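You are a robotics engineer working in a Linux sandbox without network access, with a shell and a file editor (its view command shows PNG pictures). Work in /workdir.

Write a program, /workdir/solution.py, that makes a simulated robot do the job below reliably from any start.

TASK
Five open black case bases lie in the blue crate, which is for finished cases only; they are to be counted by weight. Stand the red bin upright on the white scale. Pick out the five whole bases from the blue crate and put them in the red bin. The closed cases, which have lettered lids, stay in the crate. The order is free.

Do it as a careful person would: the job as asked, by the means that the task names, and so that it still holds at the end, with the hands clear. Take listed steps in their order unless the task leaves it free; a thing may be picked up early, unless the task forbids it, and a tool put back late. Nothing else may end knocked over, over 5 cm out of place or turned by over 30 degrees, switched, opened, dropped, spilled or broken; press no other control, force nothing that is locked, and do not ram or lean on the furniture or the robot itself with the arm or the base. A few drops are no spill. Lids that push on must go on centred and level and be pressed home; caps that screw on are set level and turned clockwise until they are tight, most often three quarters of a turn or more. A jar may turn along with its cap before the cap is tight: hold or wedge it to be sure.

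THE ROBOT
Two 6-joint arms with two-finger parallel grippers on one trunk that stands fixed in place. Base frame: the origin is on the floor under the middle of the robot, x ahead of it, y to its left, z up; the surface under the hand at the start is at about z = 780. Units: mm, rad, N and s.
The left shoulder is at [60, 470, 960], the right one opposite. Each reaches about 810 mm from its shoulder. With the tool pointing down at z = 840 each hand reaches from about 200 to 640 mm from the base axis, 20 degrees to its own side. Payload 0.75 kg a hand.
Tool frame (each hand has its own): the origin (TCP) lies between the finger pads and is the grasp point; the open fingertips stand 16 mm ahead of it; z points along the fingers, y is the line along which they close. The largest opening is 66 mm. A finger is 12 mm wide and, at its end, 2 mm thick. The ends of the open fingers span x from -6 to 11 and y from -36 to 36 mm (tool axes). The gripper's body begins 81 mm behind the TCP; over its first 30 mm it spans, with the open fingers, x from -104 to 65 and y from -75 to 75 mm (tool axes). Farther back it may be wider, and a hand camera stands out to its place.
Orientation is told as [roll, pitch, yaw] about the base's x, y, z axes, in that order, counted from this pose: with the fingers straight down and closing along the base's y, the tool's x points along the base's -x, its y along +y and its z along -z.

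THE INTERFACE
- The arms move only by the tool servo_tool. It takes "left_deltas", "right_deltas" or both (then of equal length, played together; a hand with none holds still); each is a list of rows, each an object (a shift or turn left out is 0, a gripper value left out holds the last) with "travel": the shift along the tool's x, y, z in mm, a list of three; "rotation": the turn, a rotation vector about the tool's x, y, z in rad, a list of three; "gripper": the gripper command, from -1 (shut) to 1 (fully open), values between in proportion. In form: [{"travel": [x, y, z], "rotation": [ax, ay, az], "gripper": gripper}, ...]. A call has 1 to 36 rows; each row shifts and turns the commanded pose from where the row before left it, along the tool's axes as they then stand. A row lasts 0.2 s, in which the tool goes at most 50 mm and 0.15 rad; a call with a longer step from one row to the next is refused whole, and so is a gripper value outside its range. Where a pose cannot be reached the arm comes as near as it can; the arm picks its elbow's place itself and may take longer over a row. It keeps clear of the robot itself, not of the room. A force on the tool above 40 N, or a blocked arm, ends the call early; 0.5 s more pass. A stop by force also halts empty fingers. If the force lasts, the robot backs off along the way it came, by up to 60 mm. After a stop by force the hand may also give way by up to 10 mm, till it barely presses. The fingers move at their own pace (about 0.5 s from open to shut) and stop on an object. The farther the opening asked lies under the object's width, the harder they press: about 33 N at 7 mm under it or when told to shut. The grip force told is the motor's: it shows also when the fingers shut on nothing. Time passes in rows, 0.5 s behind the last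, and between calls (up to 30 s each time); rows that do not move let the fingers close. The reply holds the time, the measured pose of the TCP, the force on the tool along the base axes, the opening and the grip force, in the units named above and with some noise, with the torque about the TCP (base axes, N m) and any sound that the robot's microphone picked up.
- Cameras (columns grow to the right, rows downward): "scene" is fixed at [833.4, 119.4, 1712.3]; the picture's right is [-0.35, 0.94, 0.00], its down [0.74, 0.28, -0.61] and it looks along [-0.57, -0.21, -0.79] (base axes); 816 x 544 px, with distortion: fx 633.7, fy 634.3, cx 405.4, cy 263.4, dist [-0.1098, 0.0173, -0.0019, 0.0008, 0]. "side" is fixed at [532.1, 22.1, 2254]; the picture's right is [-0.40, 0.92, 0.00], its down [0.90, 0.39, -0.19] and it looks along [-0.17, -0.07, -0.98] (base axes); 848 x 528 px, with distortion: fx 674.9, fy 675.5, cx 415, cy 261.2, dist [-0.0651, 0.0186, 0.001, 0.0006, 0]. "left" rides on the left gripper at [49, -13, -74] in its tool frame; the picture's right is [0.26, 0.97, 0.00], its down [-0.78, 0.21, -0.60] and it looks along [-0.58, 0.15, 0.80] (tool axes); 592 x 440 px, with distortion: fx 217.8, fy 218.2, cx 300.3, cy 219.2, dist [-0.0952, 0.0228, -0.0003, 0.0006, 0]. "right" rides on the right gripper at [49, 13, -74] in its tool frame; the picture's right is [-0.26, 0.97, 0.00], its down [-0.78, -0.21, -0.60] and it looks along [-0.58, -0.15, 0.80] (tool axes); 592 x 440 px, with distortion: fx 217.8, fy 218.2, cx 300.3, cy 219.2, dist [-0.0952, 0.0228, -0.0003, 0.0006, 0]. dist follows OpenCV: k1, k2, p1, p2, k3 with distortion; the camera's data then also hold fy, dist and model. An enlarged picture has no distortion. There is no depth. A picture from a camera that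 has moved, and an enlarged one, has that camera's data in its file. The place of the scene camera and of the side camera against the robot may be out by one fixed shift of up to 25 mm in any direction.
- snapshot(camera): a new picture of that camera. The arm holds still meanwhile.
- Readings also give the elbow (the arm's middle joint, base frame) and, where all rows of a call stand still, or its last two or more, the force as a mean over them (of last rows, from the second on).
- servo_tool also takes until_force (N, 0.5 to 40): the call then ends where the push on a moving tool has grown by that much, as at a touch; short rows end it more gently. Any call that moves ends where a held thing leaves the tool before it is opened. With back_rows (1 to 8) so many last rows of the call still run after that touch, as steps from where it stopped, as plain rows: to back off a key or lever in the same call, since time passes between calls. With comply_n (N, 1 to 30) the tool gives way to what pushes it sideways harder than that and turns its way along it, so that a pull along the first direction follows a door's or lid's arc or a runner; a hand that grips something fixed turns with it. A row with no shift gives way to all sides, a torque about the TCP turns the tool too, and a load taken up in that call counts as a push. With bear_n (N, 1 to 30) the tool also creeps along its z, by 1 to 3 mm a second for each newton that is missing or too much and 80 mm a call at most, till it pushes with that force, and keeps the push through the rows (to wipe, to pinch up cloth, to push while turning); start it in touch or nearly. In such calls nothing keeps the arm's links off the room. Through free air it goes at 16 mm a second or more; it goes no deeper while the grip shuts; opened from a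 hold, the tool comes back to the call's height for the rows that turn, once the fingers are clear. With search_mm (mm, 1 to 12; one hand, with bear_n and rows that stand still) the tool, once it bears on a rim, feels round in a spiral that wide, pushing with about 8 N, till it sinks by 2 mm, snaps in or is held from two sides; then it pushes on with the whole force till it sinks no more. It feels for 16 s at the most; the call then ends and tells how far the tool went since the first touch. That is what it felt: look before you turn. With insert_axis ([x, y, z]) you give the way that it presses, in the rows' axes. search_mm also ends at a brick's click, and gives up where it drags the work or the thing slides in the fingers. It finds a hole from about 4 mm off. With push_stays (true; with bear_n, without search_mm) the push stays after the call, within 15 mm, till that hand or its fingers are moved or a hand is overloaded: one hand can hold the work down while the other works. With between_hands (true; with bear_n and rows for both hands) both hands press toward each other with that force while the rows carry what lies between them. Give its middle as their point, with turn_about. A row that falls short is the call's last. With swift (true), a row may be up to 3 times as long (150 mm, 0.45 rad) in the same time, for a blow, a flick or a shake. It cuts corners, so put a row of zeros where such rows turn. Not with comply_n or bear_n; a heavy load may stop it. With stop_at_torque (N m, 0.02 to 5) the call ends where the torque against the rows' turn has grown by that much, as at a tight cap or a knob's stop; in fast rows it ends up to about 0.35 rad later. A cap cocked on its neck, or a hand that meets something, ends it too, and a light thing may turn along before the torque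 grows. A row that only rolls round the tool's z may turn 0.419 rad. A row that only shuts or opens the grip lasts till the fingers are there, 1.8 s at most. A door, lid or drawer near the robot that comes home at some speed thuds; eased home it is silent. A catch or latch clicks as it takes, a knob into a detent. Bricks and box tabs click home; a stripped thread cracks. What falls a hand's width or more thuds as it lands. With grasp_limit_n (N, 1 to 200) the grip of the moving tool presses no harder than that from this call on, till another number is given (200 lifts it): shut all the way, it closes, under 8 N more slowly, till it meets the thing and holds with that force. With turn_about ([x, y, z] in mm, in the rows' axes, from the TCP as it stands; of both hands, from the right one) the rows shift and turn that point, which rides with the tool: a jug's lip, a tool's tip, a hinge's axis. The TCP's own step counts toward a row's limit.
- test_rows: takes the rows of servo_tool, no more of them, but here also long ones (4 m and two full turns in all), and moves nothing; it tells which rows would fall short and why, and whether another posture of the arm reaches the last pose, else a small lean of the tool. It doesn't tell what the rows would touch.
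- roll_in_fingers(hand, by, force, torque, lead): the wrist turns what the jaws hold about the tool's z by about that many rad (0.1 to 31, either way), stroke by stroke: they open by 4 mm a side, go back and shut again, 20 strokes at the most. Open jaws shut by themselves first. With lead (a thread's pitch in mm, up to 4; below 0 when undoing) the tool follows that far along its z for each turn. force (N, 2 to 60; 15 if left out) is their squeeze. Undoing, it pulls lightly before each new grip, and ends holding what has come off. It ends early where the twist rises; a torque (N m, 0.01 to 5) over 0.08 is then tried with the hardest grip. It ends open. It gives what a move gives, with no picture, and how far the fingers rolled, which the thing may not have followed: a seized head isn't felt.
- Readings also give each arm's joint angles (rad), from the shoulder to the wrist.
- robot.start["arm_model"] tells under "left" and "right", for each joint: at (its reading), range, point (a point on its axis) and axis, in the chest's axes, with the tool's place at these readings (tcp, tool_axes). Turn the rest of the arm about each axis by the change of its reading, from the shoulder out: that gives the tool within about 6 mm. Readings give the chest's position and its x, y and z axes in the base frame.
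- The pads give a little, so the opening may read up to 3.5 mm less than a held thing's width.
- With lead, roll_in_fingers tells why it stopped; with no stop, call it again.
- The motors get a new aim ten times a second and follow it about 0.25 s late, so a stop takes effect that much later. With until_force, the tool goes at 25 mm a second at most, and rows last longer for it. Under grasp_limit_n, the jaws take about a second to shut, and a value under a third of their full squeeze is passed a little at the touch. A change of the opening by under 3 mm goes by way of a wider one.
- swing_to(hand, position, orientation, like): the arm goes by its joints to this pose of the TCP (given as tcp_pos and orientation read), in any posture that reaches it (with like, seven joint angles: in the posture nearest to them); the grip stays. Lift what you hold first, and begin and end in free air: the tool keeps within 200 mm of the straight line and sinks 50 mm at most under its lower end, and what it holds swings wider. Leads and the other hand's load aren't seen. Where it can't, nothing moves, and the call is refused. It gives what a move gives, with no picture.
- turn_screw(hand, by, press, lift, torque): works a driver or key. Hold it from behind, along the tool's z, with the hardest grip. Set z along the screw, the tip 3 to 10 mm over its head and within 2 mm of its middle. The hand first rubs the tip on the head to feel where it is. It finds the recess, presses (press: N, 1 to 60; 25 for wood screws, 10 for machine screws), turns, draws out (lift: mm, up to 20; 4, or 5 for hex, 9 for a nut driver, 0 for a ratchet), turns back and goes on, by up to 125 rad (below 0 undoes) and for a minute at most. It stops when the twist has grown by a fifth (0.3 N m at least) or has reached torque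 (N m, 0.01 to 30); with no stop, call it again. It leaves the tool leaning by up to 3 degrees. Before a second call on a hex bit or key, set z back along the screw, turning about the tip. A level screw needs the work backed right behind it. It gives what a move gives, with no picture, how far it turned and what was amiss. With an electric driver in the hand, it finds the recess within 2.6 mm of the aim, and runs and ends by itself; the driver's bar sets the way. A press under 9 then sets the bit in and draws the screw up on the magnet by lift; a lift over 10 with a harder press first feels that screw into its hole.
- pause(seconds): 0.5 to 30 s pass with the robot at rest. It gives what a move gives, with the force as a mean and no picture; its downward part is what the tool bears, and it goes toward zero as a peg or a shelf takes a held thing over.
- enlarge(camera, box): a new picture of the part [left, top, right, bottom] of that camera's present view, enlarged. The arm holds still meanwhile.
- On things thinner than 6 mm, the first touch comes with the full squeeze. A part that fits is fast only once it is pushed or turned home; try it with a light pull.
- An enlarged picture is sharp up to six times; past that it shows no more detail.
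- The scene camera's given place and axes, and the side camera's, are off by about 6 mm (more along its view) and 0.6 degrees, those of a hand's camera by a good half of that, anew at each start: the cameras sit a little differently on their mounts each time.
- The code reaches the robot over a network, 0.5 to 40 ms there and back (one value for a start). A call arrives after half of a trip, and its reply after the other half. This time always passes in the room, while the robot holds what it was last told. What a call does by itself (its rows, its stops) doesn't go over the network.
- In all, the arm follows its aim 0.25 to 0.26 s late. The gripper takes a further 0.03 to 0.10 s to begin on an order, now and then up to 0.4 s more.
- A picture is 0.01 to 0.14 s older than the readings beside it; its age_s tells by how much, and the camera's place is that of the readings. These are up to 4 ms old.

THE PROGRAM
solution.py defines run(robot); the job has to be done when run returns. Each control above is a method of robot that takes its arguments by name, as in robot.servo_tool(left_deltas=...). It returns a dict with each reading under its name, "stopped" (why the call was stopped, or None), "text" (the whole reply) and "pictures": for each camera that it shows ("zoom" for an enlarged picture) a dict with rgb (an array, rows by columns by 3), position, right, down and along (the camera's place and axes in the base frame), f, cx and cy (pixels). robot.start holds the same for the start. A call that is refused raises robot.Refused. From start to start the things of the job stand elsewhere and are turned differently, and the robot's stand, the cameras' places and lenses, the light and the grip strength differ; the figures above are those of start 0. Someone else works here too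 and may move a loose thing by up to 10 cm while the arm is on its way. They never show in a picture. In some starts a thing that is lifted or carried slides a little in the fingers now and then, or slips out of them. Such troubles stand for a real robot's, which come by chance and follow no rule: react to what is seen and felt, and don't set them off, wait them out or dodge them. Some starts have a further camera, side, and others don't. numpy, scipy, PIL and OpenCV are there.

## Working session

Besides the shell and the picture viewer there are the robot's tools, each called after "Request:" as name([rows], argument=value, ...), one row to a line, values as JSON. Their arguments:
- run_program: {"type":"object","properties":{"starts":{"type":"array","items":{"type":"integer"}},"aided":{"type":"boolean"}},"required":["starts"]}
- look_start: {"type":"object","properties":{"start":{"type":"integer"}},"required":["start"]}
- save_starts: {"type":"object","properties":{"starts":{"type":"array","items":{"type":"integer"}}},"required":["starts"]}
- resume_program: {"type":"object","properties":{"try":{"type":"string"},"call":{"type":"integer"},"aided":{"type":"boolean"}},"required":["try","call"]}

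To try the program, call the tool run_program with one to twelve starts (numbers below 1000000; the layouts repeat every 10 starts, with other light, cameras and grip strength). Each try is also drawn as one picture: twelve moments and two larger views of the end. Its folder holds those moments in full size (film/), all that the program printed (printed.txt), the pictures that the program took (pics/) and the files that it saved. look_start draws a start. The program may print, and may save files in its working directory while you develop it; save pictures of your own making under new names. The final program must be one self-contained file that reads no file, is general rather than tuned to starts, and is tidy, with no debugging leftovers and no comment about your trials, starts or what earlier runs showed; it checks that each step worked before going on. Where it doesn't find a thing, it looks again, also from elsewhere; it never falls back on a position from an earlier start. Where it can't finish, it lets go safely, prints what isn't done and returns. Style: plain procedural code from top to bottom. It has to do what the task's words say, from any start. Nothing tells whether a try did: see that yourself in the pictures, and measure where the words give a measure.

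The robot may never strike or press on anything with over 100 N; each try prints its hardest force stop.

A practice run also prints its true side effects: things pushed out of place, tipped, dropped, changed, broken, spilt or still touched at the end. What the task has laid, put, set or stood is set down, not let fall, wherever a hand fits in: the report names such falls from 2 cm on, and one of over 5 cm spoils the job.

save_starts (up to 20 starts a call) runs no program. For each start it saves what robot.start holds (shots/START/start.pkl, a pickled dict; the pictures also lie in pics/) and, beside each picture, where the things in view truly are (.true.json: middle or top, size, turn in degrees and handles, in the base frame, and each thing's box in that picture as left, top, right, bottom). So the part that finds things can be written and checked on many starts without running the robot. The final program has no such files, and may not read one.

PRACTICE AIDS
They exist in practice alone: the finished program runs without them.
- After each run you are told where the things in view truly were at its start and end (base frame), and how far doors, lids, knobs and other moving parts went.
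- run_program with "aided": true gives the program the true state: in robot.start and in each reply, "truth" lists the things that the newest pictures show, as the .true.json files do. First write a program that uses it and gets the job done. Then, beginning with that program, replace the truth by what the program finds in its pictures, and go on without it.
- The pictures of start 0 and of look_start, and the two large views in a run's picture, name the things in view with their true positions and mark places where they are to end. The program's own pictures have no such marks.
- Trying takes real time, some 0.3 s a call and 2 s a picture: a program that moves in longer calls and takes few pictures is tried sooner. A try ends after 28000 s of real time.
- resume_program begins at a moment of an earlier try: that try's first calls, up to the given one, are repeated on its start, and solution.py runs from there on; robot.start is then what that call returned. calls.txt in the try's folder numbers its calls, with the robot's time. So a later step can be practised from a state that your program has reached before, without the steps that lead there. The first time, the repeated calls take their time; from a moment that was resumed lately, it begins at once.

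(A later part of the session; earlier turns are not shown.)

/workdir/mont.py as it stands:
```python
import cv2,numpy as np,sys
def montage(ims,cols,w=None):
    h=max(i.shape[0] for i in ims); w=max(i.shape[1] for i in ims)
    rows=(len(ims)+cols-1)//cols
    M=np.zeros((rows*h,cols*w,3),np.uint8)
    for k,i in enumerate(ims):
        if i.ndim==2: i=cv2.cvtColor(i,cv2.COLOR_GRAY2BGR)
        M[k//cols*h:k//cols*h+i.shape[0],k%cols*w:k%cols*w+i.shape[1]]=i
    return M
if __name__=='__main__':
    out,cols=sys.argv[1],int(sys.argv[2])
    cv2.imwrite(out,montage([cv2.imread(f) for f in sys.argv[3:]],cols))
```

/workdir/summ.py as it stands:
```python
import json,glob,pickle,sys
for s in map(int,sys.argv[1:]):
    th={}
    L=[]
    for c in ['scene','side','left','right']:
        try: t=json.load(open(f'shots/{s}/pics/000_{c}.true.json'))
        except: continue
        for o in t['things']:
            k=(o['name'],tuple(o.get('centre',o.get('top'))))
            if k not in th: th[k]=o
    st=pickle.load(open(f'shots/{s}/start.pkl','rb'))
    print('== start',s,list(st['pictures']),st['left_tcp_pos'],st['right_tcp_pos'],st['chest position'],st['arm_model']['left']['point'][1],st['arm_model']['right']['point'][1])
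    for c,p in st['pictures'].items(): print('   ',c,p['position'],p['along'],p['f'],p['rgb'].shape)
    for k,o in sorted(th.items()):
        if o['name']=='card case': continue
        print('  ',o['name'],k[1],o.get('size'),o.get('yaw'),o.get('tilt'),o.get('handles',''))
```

View /workdir/v/a.png

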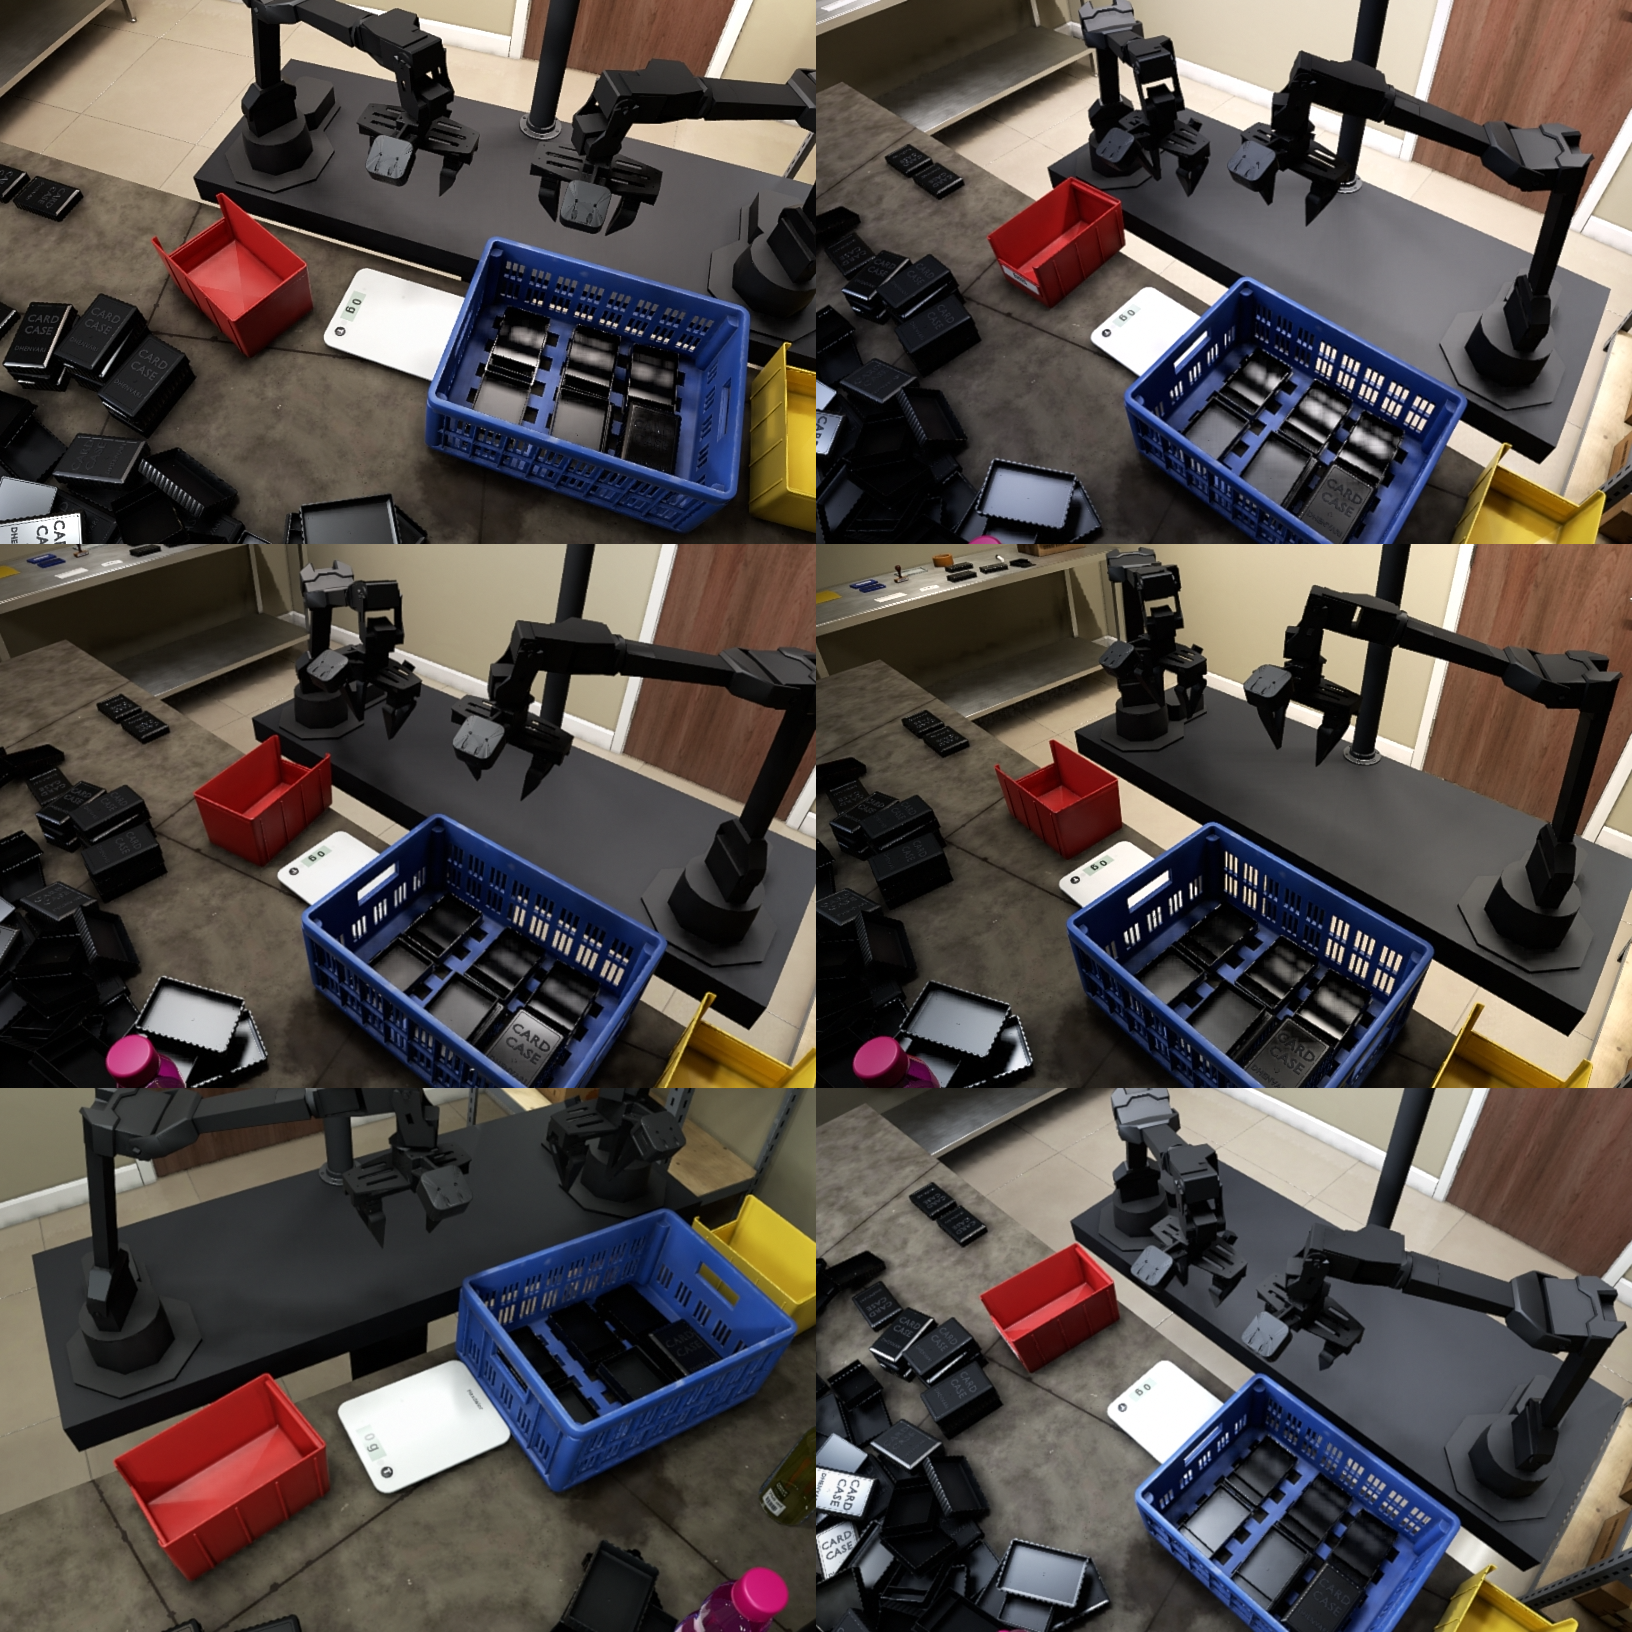

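View /workdir/v/b.png

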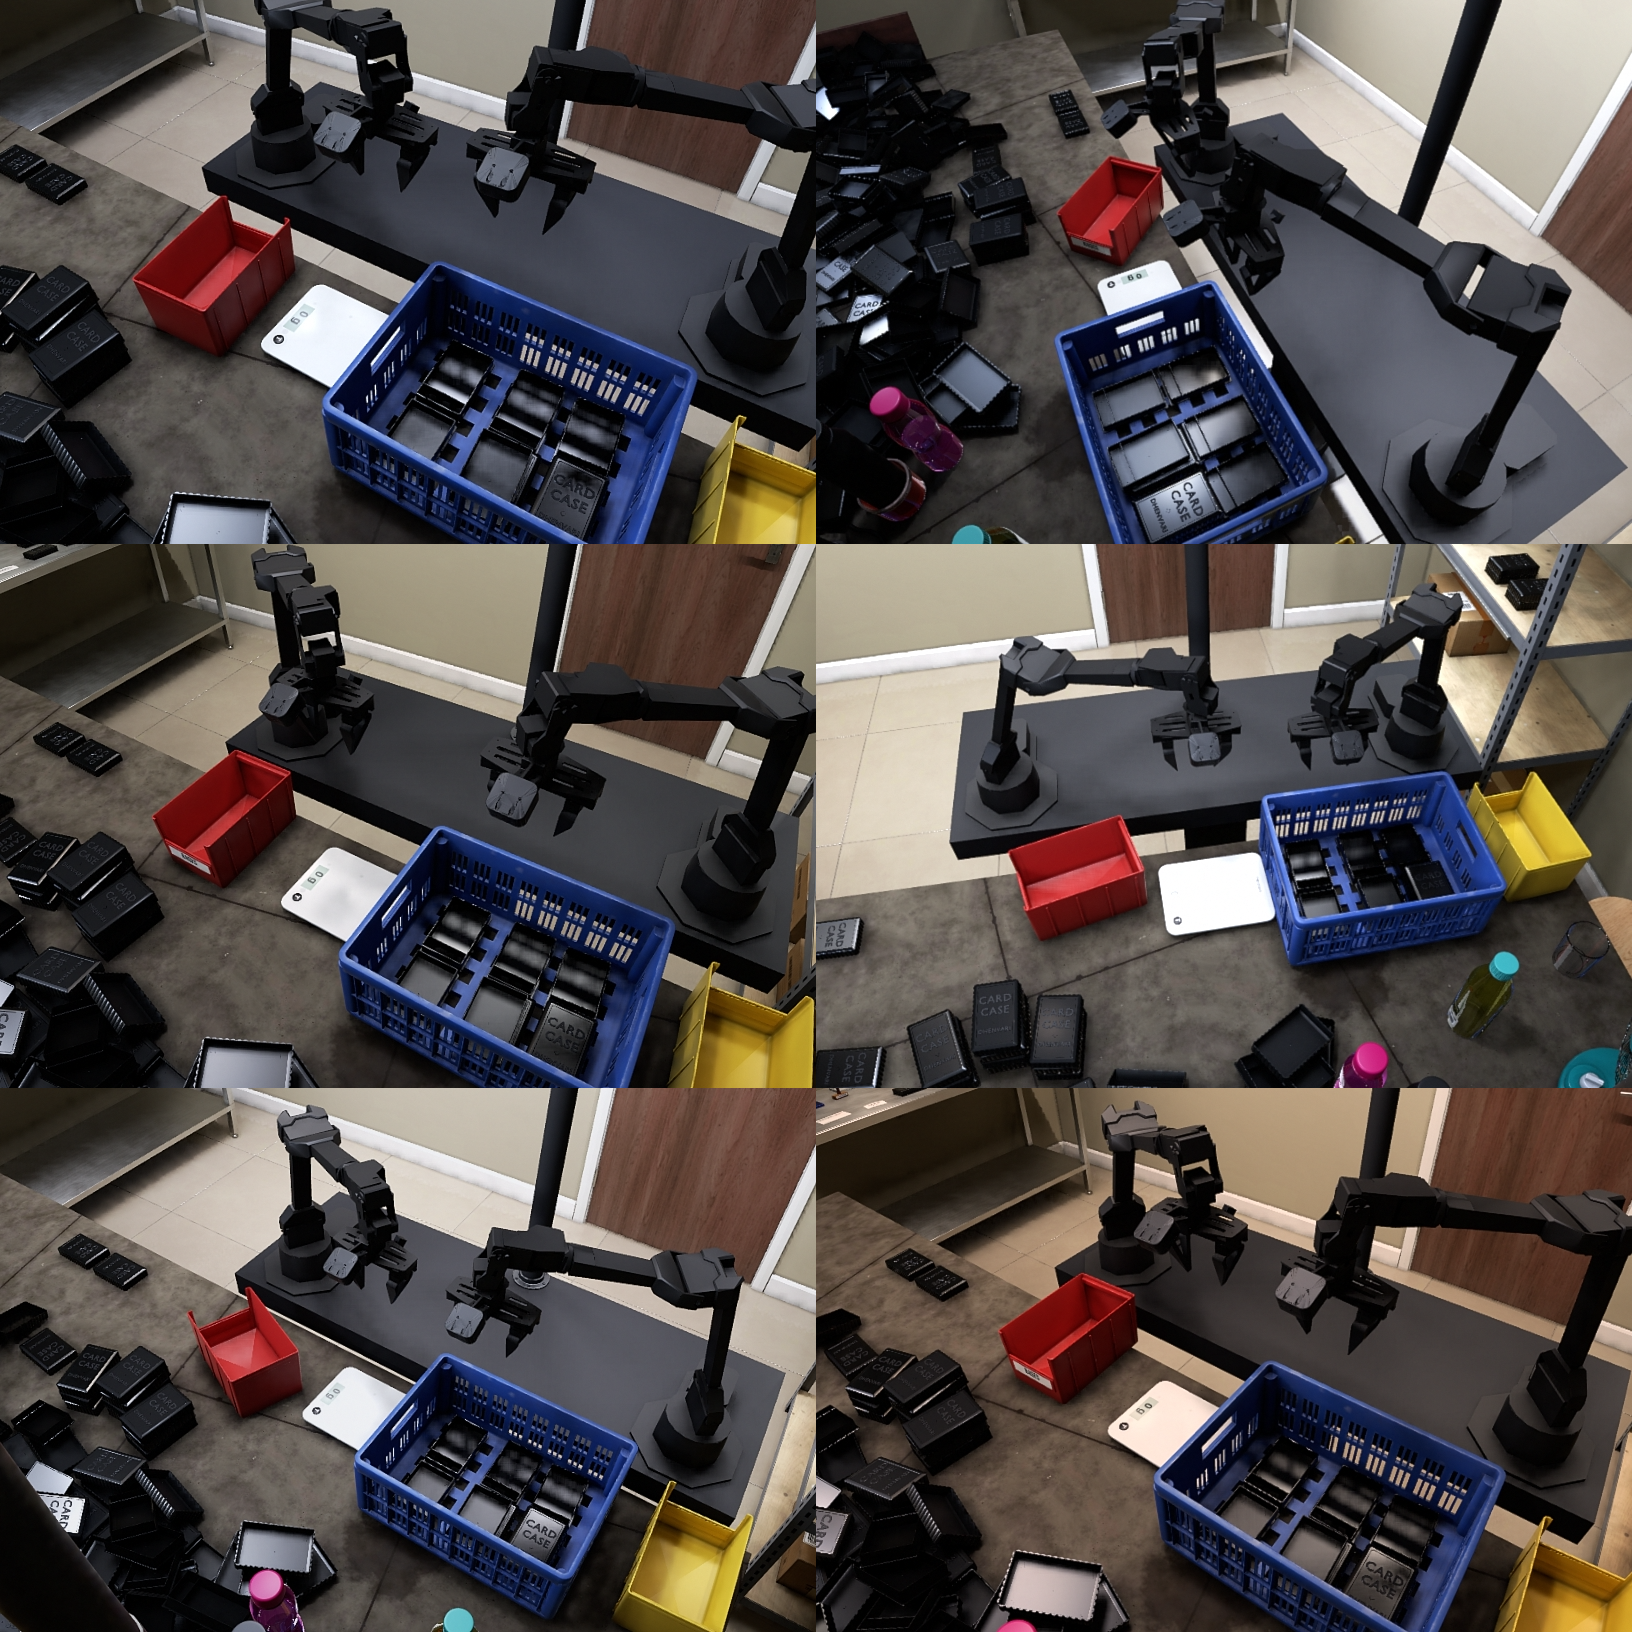

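```bash
cd /workdir; python3 summ.py 10 11 12 13 14 15 16 17 18 19 | grep -v -e ribbed -e tare -e right -e ' left \[' -e 'case base' -e pan; python3 summ.py 10 11 12 13 14 15 16 17 18 19 | grep ==
```

```text
    scene [1020.3  413.9 1907.4] [-0.5669 -0.3731 -0.7345] 681.8 (544, 816, 3)
    side [ 519.3    6.6 1896.6] [-0.2493 -0.0954 -0.9637] 655.5 (528, 848, 3)
   finished case crate (360.0, 200.0, 865.0) [400.0, 300.0, 170.0] -90.0 0 [[360.0, 395.0, 935.0], [360.0, 5.0, 935.0]]
   parts bin (359.0, -397.0, 842.0) [150.0, 235.0, 125.0] -23.0 0 [[315.0, -503.0, 845.0]]
   scale (320.0, -110.0, 789.0) [170.0, 220.0, 18.0] 0.0 0 
    scene [ 860.3  406.7 1588.7] [-0.6026 -0.4323 -0.6708] 574.3 (544, 816, 3)
    side [ 684.1  168.2 2195.9] [-0.3275 -0.1834 -0.9269] 674.9 (528, 848, 3)
   finished case crate (410.0, 250.0, 865.0) [400.0, 300.0, 170.0] -90.0 0 [[410.0, 445.0, 935.0], [410.0, 55.0, 935.0]]
   parts bin (334.0, -365.0, 842.0) [150.0, 235.0, 125.0] 93.0 0 [[448.0, -360.0, 845.0]]
   scale (370.0, -60.0, 789.0) [170.0, 220.0, 18.0] 0.0 0 
    scene [ 703.5  570.2 1554.3] [-0.4721 -0.5906 -0.6545] 544.1 (544, 816, 3)
    side [ 480.7 -202.3 1849.1] [-0.1641  0.1946 -0.9671] 467.1 (528, 848, 3)
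   finished case crate (410.0, 250.0, 865.0) [400.0, 300.0, 170.0] -90.0 0 [[410.0, 445.0, 935.0], [410.0, 55.0, 935.0]]
   parts bin (352.0, -304.0, 842.0) [150.0, 235.0, 125.0] -79.0 0 [[240.0, -326.0, 845.0]]
   scale (370.0, -60.0, 789.0) [170.0, 220.0, 18.0] 0.0 0 
    scene [ 931.6 -337.4 1644.2] [-0.6276  0.271  -0.7299] 681.8 (544, 816, 3)
    side [ 496.8   11.4 1892.4] [-0.1913 -0.073  -0.9788] 575.1 (528, 848, 3)
   finished case crate (460.0, 200.0, 865.0) [400.0, 300.0, 170.0] -90.0 0 [[460.0, 395.0, 935.0], [460.0, 5.0, 935.0]]
   parts bin (372.0, -381.0, 842.0) [150.0, 235.0, 125.0] -1.0 0 [[371.0, -496.0, 845.0]]
   scale (420.0, -110.0, 789.0) [170.0, 220.0, 18.0] 0.0 0 
    scene [ 801.   442.2 1570.2] [-0.565  -0.5078 -0.6503] 549.5 (544, 816, 3)
    side [ 627.4  166.1 2207.7] [-0.257  -0.1804 -0.9494] 674.9 (528, 848, 3)
   finished case crate (410.0, 200.0, 865.0) [400.0, 300.0, 170.0] -90.0 0 [[410.0, 395.0, 935.0], [410.0, 5.0, 935.0]]
   parts bin (361.0, -402.0, 842.0) [150.0, 235.0, 125.0] 12.0 0 [[384.0, -514.0, 845.0]]
   scale (370.0, -110.0, 789.0) [170.0, 220.0, 18.0] 0.0 0 
    scene [ 937.4  -46.8 1696.4] [-0.6793 -0.0121 -0.7338] 619.5 (544, 816, 3)
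    side [ 724.8  202.9 2191.7] [-0.3124 -0.2185 -0.9245] 674.9 (528, 848, 3)
   finished case crate (410.0, 250.0, 865.0) [400.0, 300.0, 170.0] -90.0 0 [[410.0, 445.0, 935.0], [410.0, 55.0, 935.0]]
   parts bin (375.0, -409.0, 842.0) [150.0, 235.0, 125.0] 82.0 0 [[488.0, -425.0, 845.0]]
   scale (370.0, -60.0, 789.0) [170.0, 220.0, 18.0] 0.0 0 
    scene [ 871.   375.1 1545.9] [-0.6276 -0.449  -0.636 ] 573.4 (544, 816, 3)
    side [ 533.6    5.9 1857.8] [-0.27   -0.0693 -0.9604] 600.0 (528, 848, 3)
   finished case crate (410.0, 200.0, 865.0) [400.0, 300.0, 170.0] -90.0 0 [[410.0, 395.0, 935.0], [410.0, 5.0, 935.0]]
   parts bin (390.0, -344.0, 842.0) [150.0, 235.0, 125.0] -85.0 0 [[276.0, -353.0, 845.0]]
   scale (370.0, -110.0, 789.0) [170.0, 220.0, 18.0] 0.0 0 
    scene [ 863.2   75.5 1715.8] [-0.5805 -0.1638 -0.7976] 639.0 (544, 816, 3)
    side [ 586.8 -105.6 2237.4] [-0.2144  0.0315 -0.9762] 674.9 (528, 848, 3)
   finished case crate (410.0, 200.0, 865.0) [400.0, 300.0, 170.0] -90.0 0 [[410.0, 395.0, 935.0], [410.0, 5.0, 935.0]]
   parts bin (352.0, -382.0, 842.0) [150.0, 235.0, 125.0] 133.0 0 [[436.0, -304.0, 845.0]]
   scale (370.0, -110.0, 789.0) [170.0, 220.0, 18.0] 0.0 0 
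    scene [ 847.9 -254.  1702.5] [-0.5732  0.1723 -0.8011] 667.3 (544, 816, 3)
    side [ 572.7 -161.7 2222.6] [-0.2133  0.0802 -0.9737] 674.9 (528, 848, 3)
   finished case crate (410.0, 200.0, 865.0) [400.0, 300.0, 170.0] -90.0 0 [[410.0, 395.0, 935.0], [410.0, 5.0, 935.0]]
   parts bin (361.0, -410.0, 842.0) [150.0, 235.0, 125.0] 91.0 0 [[475.0, -409.0, 845.0]]
   scale (370.0, -110.0, 789.0) [170.0, 220.0, 18.0] 0.0 0 
    scene [ 857.9 -184.1 1706. ] [-0.5975  0.1649 -0.7847] 681.8 (544, 816, 3)
    side [ 516.9  247.6 2212.8] [-0.1753 -0.1883 -0.9663] 674.9 (528, 848, 3)
   finished case crate (410.0, 250.0, 865.0) [400.0, 300.0, 170.0] -90.0 0 [[410.0, 445.0, 935.0], [410.0, 55.0, 935.0]]
   parts bin (322.0, -327.0, 842.0) [150.0, 235.0, 125.0] 13.0 0 [[348.0, -438.0, 845.0]]
   scale (370.0, -60.0, 789.0) [170.0, 220.0, 18.0] 0.0 0 
== start 10 ['scene', 'right', 'left', 'side'] [266.7, 113.6, 1090.7] [266.0, -115.2, 1091.2] [-0.1, -0.1, 960.1] [60.0, 470.0, 0.0] [60.0, -470.0, 0.0]
== start 11 ['scene', 'right', 'left', 'side'] [308.8, 174.7, 1090.9] [285.1, -56.4, 1089.8] [-0.0, -0.1, 960.0] [60.0, 470.0, 0.0] [60.0, -470.0, 0.0]
== start 12 ['scene', 'right', 'left', 'side'] [334.5, 251.9, 1114.0] [275.0, -92.0, 1090.1] [-0.0, -0.1, 960.0] [60.0, 470.0, 0.0] [60.0, -470.0, 0.0]
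== start 13 ['scene', 'right', 'left', 'side'] [258.4, 131.8, 1126.5] [273.9, -94.9, 1116.0] [-0.1, 0.1, 959.9] [60.0, 470.0, 0.0] [60.0, -470.0, 0.0]
== start 14 ['scene', 'right', 'left', 'side'] [311.6, 167.9, 1091.6] [263.0, -123.4, 1091.3] [0.1, 0.2, 960.0] [60.0, 470.0, 0.0] [60.0, -470.0, 0.0]
== start 15 ['scene', 'right', 'left', 'side'] [304.7, 181.6, 1091.3] [274.3, -94.2, 1117.5] [0.0, -0.1, 960.0] [60.0, 470.0, 0.0] [60.0, -470.0, 0.0]
== start 16 ['scene', 'right', 'left', 'side'] [266.7, 114.0, 1131.6] [261.9, -124.8, 1113.4] [-0.1, -0.1, 960.0] [60.0, 470.0, 0.0] [60.0, -470.0, 0.0]
== start 17 ['scene', 'right', 'left', 'side'] [264.0, 121.2, 1091.2] [268.0, -110.8, 1091.4] [-0.1, 0.2, 960.0] [60.0, 470.0, 0.0] [60.0, -470.0, 0.0]
== start 18 ['scene', 'right', 'left', 'side'] [269.1, 107.6, 1091.2] [269.4, -108.1, 1091.8] [0.1, -0.1, 960.2] [60.0, 470.0, 0.0] [60.0, -470.0, 0.0]
== start 19 ['scene', 'right', 'left', 'side'] [344.9, 237.4, 1091.9] [283.0, -64.6, 1090.9] [-0.1, 0.0, 959.8] [60.0, 470.0, 0.0] [60.0, -470.0, 0.0]
```

```bash
cd /workdir; cat > solution.py <<'E'
import numpy as np, cv2
def run(robot):
    def sv(n,r):
        p=r['pictures']['zoom']; cv2.imwrite(n+'.png',p['rgb'][...,::-1]); print(n,{k:(v if k!='rgb' else v.shape) for k,v in p.items()})
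    r=robot.enlarge(camera='scene',box=[330,20,520,210]); sv('g1',r); print(r['text'])
    sv('bin1',robot.enlarge(camera='scene',box=[130,180,340,370]))
    sv('cr1',robot.enlarge(camera='scene',box=[420,230,760,540]))
    sv('cr2',robot.enlarge(camera='left',box=[140,20,540,300]))
    sv('cr3',robot.enlarge(camera='left',box=[220,50,350,180]))
    sv('full',robot.enlarge(camera='left',box=[0,0,592,440]))
    r=robot.servo_tool(left_deltas=[{'gripper':-0.5},{},{}],right_deltas=[{'rotation':[0,0,0.1]}]*3)
    print(r['text']); print(r.keys(), r['pictures'].keys())
    r=robot.test_rows(left_deltas=[{'travel':[-100,-215,100]}]); print(r['text']); print(r)
    r=robot.snapshot(camera='left'); print(r['text'])
E
```

```text
(no output)
```

Request:
run_program(starts=[0])

```text
start 0: the program ran to its end; ended at 2 s after 9 calls; force stops 0; side effects: none; picture: runs/002_start0/film.png
truly, at the start (base frame, mm): parts bin middle [359.0, -397.0, 842.0], turned -23.0 degrees; scale pan top [320.0, -92.0, 798.0], turned 0.0 degrees; case base middle [425.0, 90.0, 803.0], turned 0.0 degrees; case base middle [290.0, 209.0, 803.0], turned 0.0 degrees; case base middle [295.0, 90.0, 803.0], turned 0.0 degrees; case base middle [426.0, 211.0, 828.0], turned 3.0 degrees; case base middle [292.0, 308.0, 804.0], turned 3.0 degrees; finished case crate middle [360.0, 200.0, 865.0], turned -90.0 degrees; scale middle [320.0, -110.0, 789.0], turned 0.0 degrees; scale tare button middle [375.0, -196.0, 799.0], slid to -0.0 (shut 0.0, open 2.0); ribbed case lid middle [416.0, 221.0, 806.0], turned 2.0 degrees; card case middle [416.0, 221.0, 803.0], turned 2.0 degrees; ribbed case lid middle [416.0, 314.0, 831.0], turned 1.0 degrees; card case middle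 [416.0, 314.0, 829.0], turned 1.0 degrees; ribbed case lid middle [417.0, 315.0, 806.0], turned -1.0 degrees; card case middle [416.0, 315.0, 804.0], turned -1.0 degrees
truly, at the end (base frame, mm): parts bin middle [359.0, -397.0, 842.0], turned -23.0 degrees; scale pan top [320.0, -92.0, 798.0], turned 0.0 degrees; case base middle [425.0, 90.0, 803.0], turned 0.0 degrees; case base middle [290.0, 209.0, 803.0], turned 0.0 degrees; case base middle [295.0, 90.0, 803.0], turned 0.0 degrees; case base middle [426.0, 211.0, 828.0], turned 3.0 degrees; case base middle [292.0, 308.0, 804.0], turned 3.0 degrees; finished case crate middle [360.0, 200.0, 865.0], turned -90.0 degrees; scale middle [320.0, -110.0, 789.0], turned 0.0 degrees; scale tare button middle [375.0, -196.0, 799.0], slid to -0.0 (shut 0.0, open 2.0); ribbed case lid middle [416.0, 221.0, 806.0], turned 2.0 degrees; card case middle [416.0, 221.0, 803.0], turned 2.0 degrees; ribbed case lid middle [416.0, 314.0, 831.0], turned 1.0 degrees; card case middle [416.0, 314.0, 829.0], turned 1.0 degrees; ribbed case lid middle [417.0, 315.0, 806.0], turned -1.0 degrees; card case middle [416.0, 315.0, 804.0], turned -1.0 degrees
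truly, parts that move: scale tare button slides from 0 (shut) to 2 (open) mm: -0 at the start, -0 to -0 on the way, -0 at the end
6]), 'along': array([ 0.5715,  0.1609, -0.8047]), 'f': 291.8, 'cx': 237.9, 'cy': 309.5, 'age_s': 0.027, 'rgb': (444, 592, 3)}
cr3 {'position': array([ 214.5,  109.9, 1165.6]), 'right': array([-0.2549,  0.9669,  0.0124]), 'down': array([0.7801, 0.198 , 0.5936]), 'along': array([ 0.5715,  0.1609, -0.8047]), 'f': 684.8, 'cx': 348.3, 'cy': 567.3, 'age_s': 0.041, 'rgb': (444, 592, 3)}
full {'position': array([ 214.5,  109.9, 1165.6]), 'right': array([-0.2549,  0.9669,  0.0124]), 'down': array([0.7801, 0.198 , 0.5936]), 'along': array([ 0.5715,  0.1609, -0.8047]), 'f': 196.3, 'cx': 300.9, 'cy': 220.8, 'age_s': 0.044, 'rgb': (444, 592, 3)}
clock: 1.8
left_tcp_pos: [262.0, 123.6, 1090.8]
left_orientation: [0.01, 0.009, 0.0]
left_contact_force: [-1.0, 1.0, -1.0]
left_torque: [-0.09, -0.17, 0.02]
left_grip_width: 16.9
left_grasp_force: 0.0
left_joint angles: [1.042, 0.162, 0.0, 1.262, 0.003, 1.731, 1.04]
left_elbow: [115.1, 374.9, 1248.5]
right_tcp_pos: [272.9, -99.8, 1090.4]
right_orientation: [-0.011, 0.0, -0.291]
right_contact_force: [3.0, 5.7, 4.9]
right_torque: [-0.23, 0.04, -0.03]
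right_grip_width: 65.9
right_grasp_force: 0.0
right_joint angles: [1.051, 0.258, 0.0, 1.127, -0.002, 1.766, 1.34]
right_elbow: [124.7, -356.1, 1234.4]
left joints allow a turn about the tool's z of: [4.014, -1.92]
right joints allow a turn about the tool's z of: [1.571, -4.363]
chest position: [0.2, -0.0, 960.0]
chest axes: [[1.0, 0.0, 0.0], [0.0, 1.0, 0.0], [0.0, 0.0, 1.0]]
dict_keys(['stopped', 'text', 'clock', 'left_tcp_pos', 'left_orientation', 'left_contact_force', 'left_torque', 'left_grip_width', 'left_grasp_force', 'left_joint angles', 'left_elbow', 'right_tcp_pos', 'right_orientation', 'right_contact_force', 'right_torque', 'right_grip_width', 'right_grasp_force', 'right_joint angles', 'right_elbow', "left joints allow a turn about the tool's z of", "right joints allow a turn about the tool's z of", 'chest position', 'chest axes', 'pictures']) dict_keys([])
left hand would fall short: row 1 (row 1: the arm would meet the other arm; short by 119.0 mm and 0.0 rad; no clear posture reaches the last pose from here)
{'stopped': None, 'text': 'left hand would fall short: row 1 (row 1: the arm would meet the other arm; short by 119.0 mm and 0.0 rad; no clear posture reaches the last pose from here)', 'left hand would fall short': 'row 1 (row 1: the arm would meet the other arm; short by 119.0 mm and 0.0 rad; no clear posture reaches the last pose from here)', 'pictures': {}}
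taken
```

```bash
cd /workdir; ls runs/002_start0 runs/002_start0/*/; head -c 2500 runs/002_start0/printed.txt; cat runs/002_start0/calls.txt; cd runs/002_start0; python3 ../../mont.py ../../v/a.png 2 g1.png bin1.png cr1.png cr2.png cr3.png full.png
```

```text
runs/002_start0:
bin1.png
calls.txt
cr1.png
cr2.png
cr3.png
film
film.png
full.png
g1.png
pics
printed.txt
solution.py

runs/002_start0/film/:
00_0s.png
01_0s.png
02_0s.png
03_0s.png
04_0s.png
05_0s.png
06_2s.png
07_2s.png
08_2s.png
09_2s.png
10_2s.png
11_2s.png

runs/002_start0/pics/:
000_left.json
000_left.png
000_right.json
000_right.png
000_scene.json
000_scene.png
000_side.json
000_side.png
001_zoom.json
001_zoom.png
002_zoom.json
002_zoom.png
003_zoom.json
003_zoom.png
004_zoom.json
004_zoom.png
005_zoom.json
005_zoom.png
006_zoom.json
006_zoom.png
009_left.json
009_left.png
g1 {'position': array([ 833.4,  119.4, 1712.3]), 'right': array([-0.3533,  0.9355,  0.    ]), 'down': array([ 0.7424,  0.2804, -0.6084]), 'along': array([-0.5692, -0.2149, -0.7936]), 'f': 1769.2, 'cx': 352.1, 'cy': 690.7, 'age_s': 0.056, 'rgb': (542, 816, 3)}
2.79 times; it has an f, cx and cy of its own
bin1 {'position': array([ 833.4,  119.4, 1712.3]), 'right': array([-0.3533,  0.9355,  0.    ]), 'down': array([ 0.7424,  0.2804, -0.6084]), 'along': array([-0.5692, -0.2149, -0.7936]), 'f': 1765.2, 'cx': 892.9, 'cy': 236.7, 'age_s': 0.032, 'rgb': (542, 816, 3)}
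cr1 {'position': array([ 833.4,  119.4, 1712.3]), 'right': array([-0.3533,  0.9355,  0.    ]), 'down': array([ 0.7424,  0.2804, -0.6084]), 'along': array([-0.5692, -0.2149, -0.7936]), 'f': 1046.9, 'cx': 85.3, 'cy': 56.2, 'age_s': 0.052, 'rgb': (542, 816, 3)}
cr2 {'position': array([ 214.5,  109.9, 1165.6]), 'right': array([-0.2549,  0.9669,  0.0124]), 'down': array([0.7801, 0.198 , 0.5936]), 'along': array([ 0.5715,  0.1609, -0.8047]), 'f': 291.8, 'cx': 237.9, 'cy': 309.5, 'age_s': 0.027, 'rgb': (444, 592, 3)}
cr3 {'position': array([ 214.5,  109.9, 1165.6]), 'right': array([-0.2549,  0.9669,  0.0124]), 'down': array([0.7801, 0.198 , 0.5936]), 'along': array([ 0.5715,  0.1609, -0.8047]), 'f': 684.8, 'cx': 348.3, 'cy': 567.3, 'age_s': 0.041, 'rgb': (444, 592, 3)}
full {'position': array([ 214.5,  109.9, 1165.6]), 'right': array([-0.2549,  0.9669,  0.0124]), 'down': array([0.7801, 0.198 , 0.5936]), 'along': array([ 0.5715,  0.1609, -0.8047]), 'f': 196.3, 'cx': 300.9, 'cy': 220.8, 'age_s': 0.044, 'rgb': (444, 592, 3)}
clock: 1.8
left_tcp_pos: [262.0, 123.6, 1090.8]
left_orientation: [0.01, 0.009, 0.0]
left_contact_force: [-1.0, 1.0, -1.0]
left_torque: [-0.09, -0.17, 0.02]
left_grip_width: 16.9
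left_grasp_force: 0.0
left_joint angles: [1.042, 0.162, 0.0, 1.262, 0.003, 1.731, 1.04]
left_elbow: [115.1, 374.9, 1248.5]
right_tcp_pos: [272.9, -99.8, 1090.4]
right_orientation: [-0.011, 0.0, -0.291]
right_contact_force: [3.0, 5.7, 4.9]
right_torque: [-0.23, 0.04, -0.03]
right_grip_width: 65.9
right_grasp_force: 0.0
right_joint angles: [1.051, 0.258, 0.0, 1.127, -0.002, 1.766, 1.34]
right_elbow: [124.7, -356.1, 1234.4]
left joints allow a turn about the tool's z of: [4.014, -1.92]
right joints allow a turn about the tool's z of: [1.571, -4.363]
chest position: [0.2, -0.0, 960.0]
chest axes: [[1.0, 0.0, 0.0], [0.0, 1.0, 0.0], [0.0, 0.0, 1.0]]
dict_keys(['stopped', 'text', 'clock', 'left_tcp_pos', 'left_orientati1 0.2 s enlarge
2 0.3 s enlarge
3 0.4 s enlarge
4 0.5 s enlarge
5 0.6 s enlarge
6 0.7 s enlarge
7 1.8 s servo_tool
8 1.9 s test_rows
9 1.9 s snapshot
```

View /workdir/v/a.png

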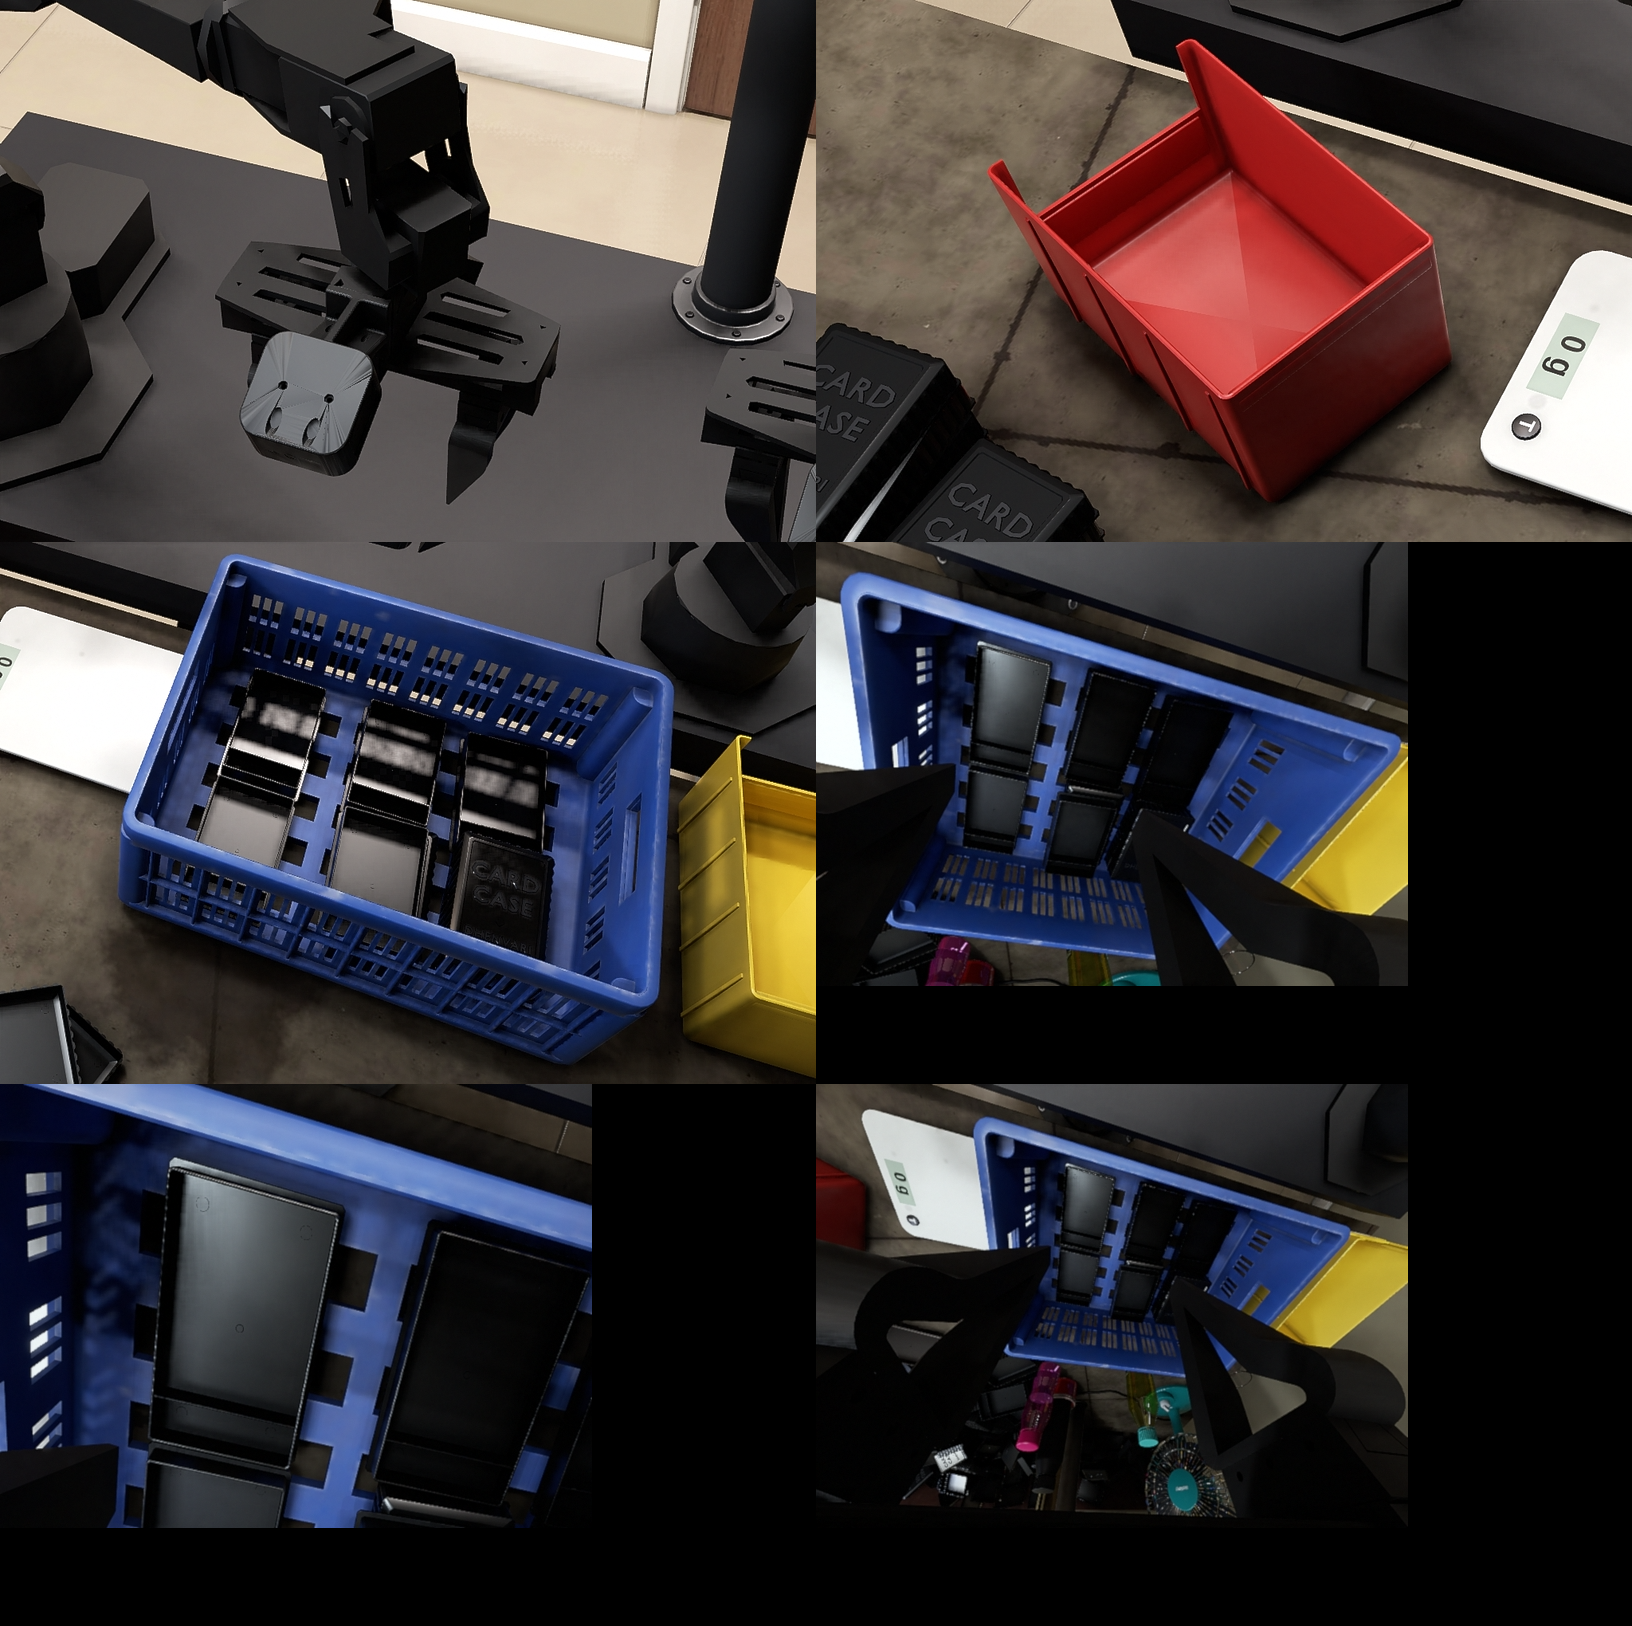

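```bash
cd /workdir; cat > xlib.py <<'E'
import numpy as np, cv2, pickle
from scipy.spatial.transform import Rotation as Rot
np.set_printoptions(precision=2,suppress=True,linewidth=170)
R0=np.diag([-1.,1,-1])
S={}
def ori(rpy): return Rot.from_euler('xyz',rpy).as_matrix()@R0
def pose(h): return np.array(S['r'][h+'_tcp_pos']), ori(S['r'][h+'_orientation'])
def rpy(R): return Rot.from_matrix(R@R0).as_euler('xyz')
def rows_to(p0,Ra,p1,Rb,step=30,astep=0.12,grip=None):
    rv=Rot.from_matrix(Ra.T@Rb).as_rotvec()
    n=int(max(1,np.ceil(np.linalg.norm(p1-p0)/step),np.ceil(np.linalg.norm(rv)/astep)))
    rows=[]
    for i in range(n):
        Ri=Ra@Rot.from_rotvec(rv*i/n).as_matrix()
        r={'travel':(Ri.T@(p1-p0)/n).tolist(),'rotation':(rv/n).tolist()}
        if grip is not None: r['gripper']=grip
        rows.append(r)
    return rows
def servo(h,rows,**kw):
    for i in range(0,len(rows),36):
        S['r']=S['robot'].servo_tool(**{h+'_deltas':rows[i:i+36]},**kw)
        if S['r']['stopped']: print('STOP',S['r']['stopped']); break
    return S['r']
def go(h,p,R,step=30,grip=None,it=1,**kw):
    p=np.array(p,float)
    for k in range(it):
        p0,Ra=pose(h)
        servo(h,rows_to(p0,Ra,p,R,step,grip=grip),**kw)
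        p0,Ra=pose(h)
        print(h,'go',p,'err',p0-p,np.degrees(Rot.from_matrix(Ra@R.T).as_rotvec()),'F',S['r'][h+'_contact_force'],'w',S['r'][h+'_grip_width'],'q',S['r'][h+'_joint angles'])
def save(n,r,cam):
    p=r['pictures'][cam]; cv2.imwrite(n+'.png',p['rgb'][...,::-1]); d=dict(S['r']); d.pop('arm_model',0); d['pictures']={}; d['pic']=p; d['truth']=r.get('truth'); pickle.dump(d,open(n+'.pkl','wb')); return p
def snap(n,cam): return save(n,S['robot'].snapshot(camera=cam),cam)
def zoom(n,cam,box): return save(n,S['robot'].enlarge(camera=cam,box=[int(b) for b in box]),'zoom')
def proj(c,P):
    P=np.asarray(P,float)-c['position']
    x=P@c['right']/(P@c['along']); y=P@c['down']/(P@c['along'])
    if 'dist' in c:
        k1,k2,p1,p2,k3=c['dist']; r2=x*x+y*y; g=1+k1*r2+k2*r2*r2+k3*r2**3
        x,y=x*g+2*p1*x*y+p2*(r2+2*x*x),y*g+p1*(r2+2*y*y)+2*p2*x*y
    return np.stack([c['cx']+c['f']*x,c['cy']+c.get('fy',c['f'])*y],-1)
def zoom_at(n,cam,c,P,half):
    u=proj(c,P); H,W=c['rgb'].shape[:2]
    return zoom(n,cam,[max(0,u[0]-half),max(0,u[1]-half*H/W),min(W,u[0]+half),min(H,u[1]+half*H/W)])
def init(robot):
    S['robot']=robot; S['r']=robot.start
E
cat xlib.py - > solution.py <<'E'
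def run(robot):
    init(robot)
    sc=robot.start['pictures']['scene']; sd=robot.start['pictures']['side']
    print(robot.start['truth'][:2])
    go('left',[330,260,1060],ori([0,0,0]),it=2,grip=-0.4)
    # right hand poses seen from the fixed cameras
    for i,(p,e,g) in enumerate([([440,-200,1100],[0,-1.57,0],1),([440,-200,1100],[1.57,0,1.57],-0.4),([440,-200,1100],[1.57,-1.57,0],1)]):
        R=ori(e)
        if i==1: R=np.array([[0,0,1.],[-1,0,0],[0,-1,0]]); R=np.array([[0,1,0],[0,0,1.],[1,0,0]]).T
        if i==2: R=ori([0,-1.57,0])
        go('right',p,R,grip=g if i<2 else -1,it=2)
        pp,RR=pose('right')
        zoom_at(f'gs{i}','side',sd,pp-RR[:,2]*80,110)
        zoom_at(f'gc{i}','scene',sc,pp-RR[:,2]*80,170)
    c=snap('l0','left')
    zoom_at('l1','left',c,[295,90,810],50)
    zoom_at('l2','left',c,[290,209,810],60)
    zoom_at('l3','left',c,[426,211,830],60)
    zoom_at('l4','left',c,[292,308,810],60)
E
```

```text
(no output)
```

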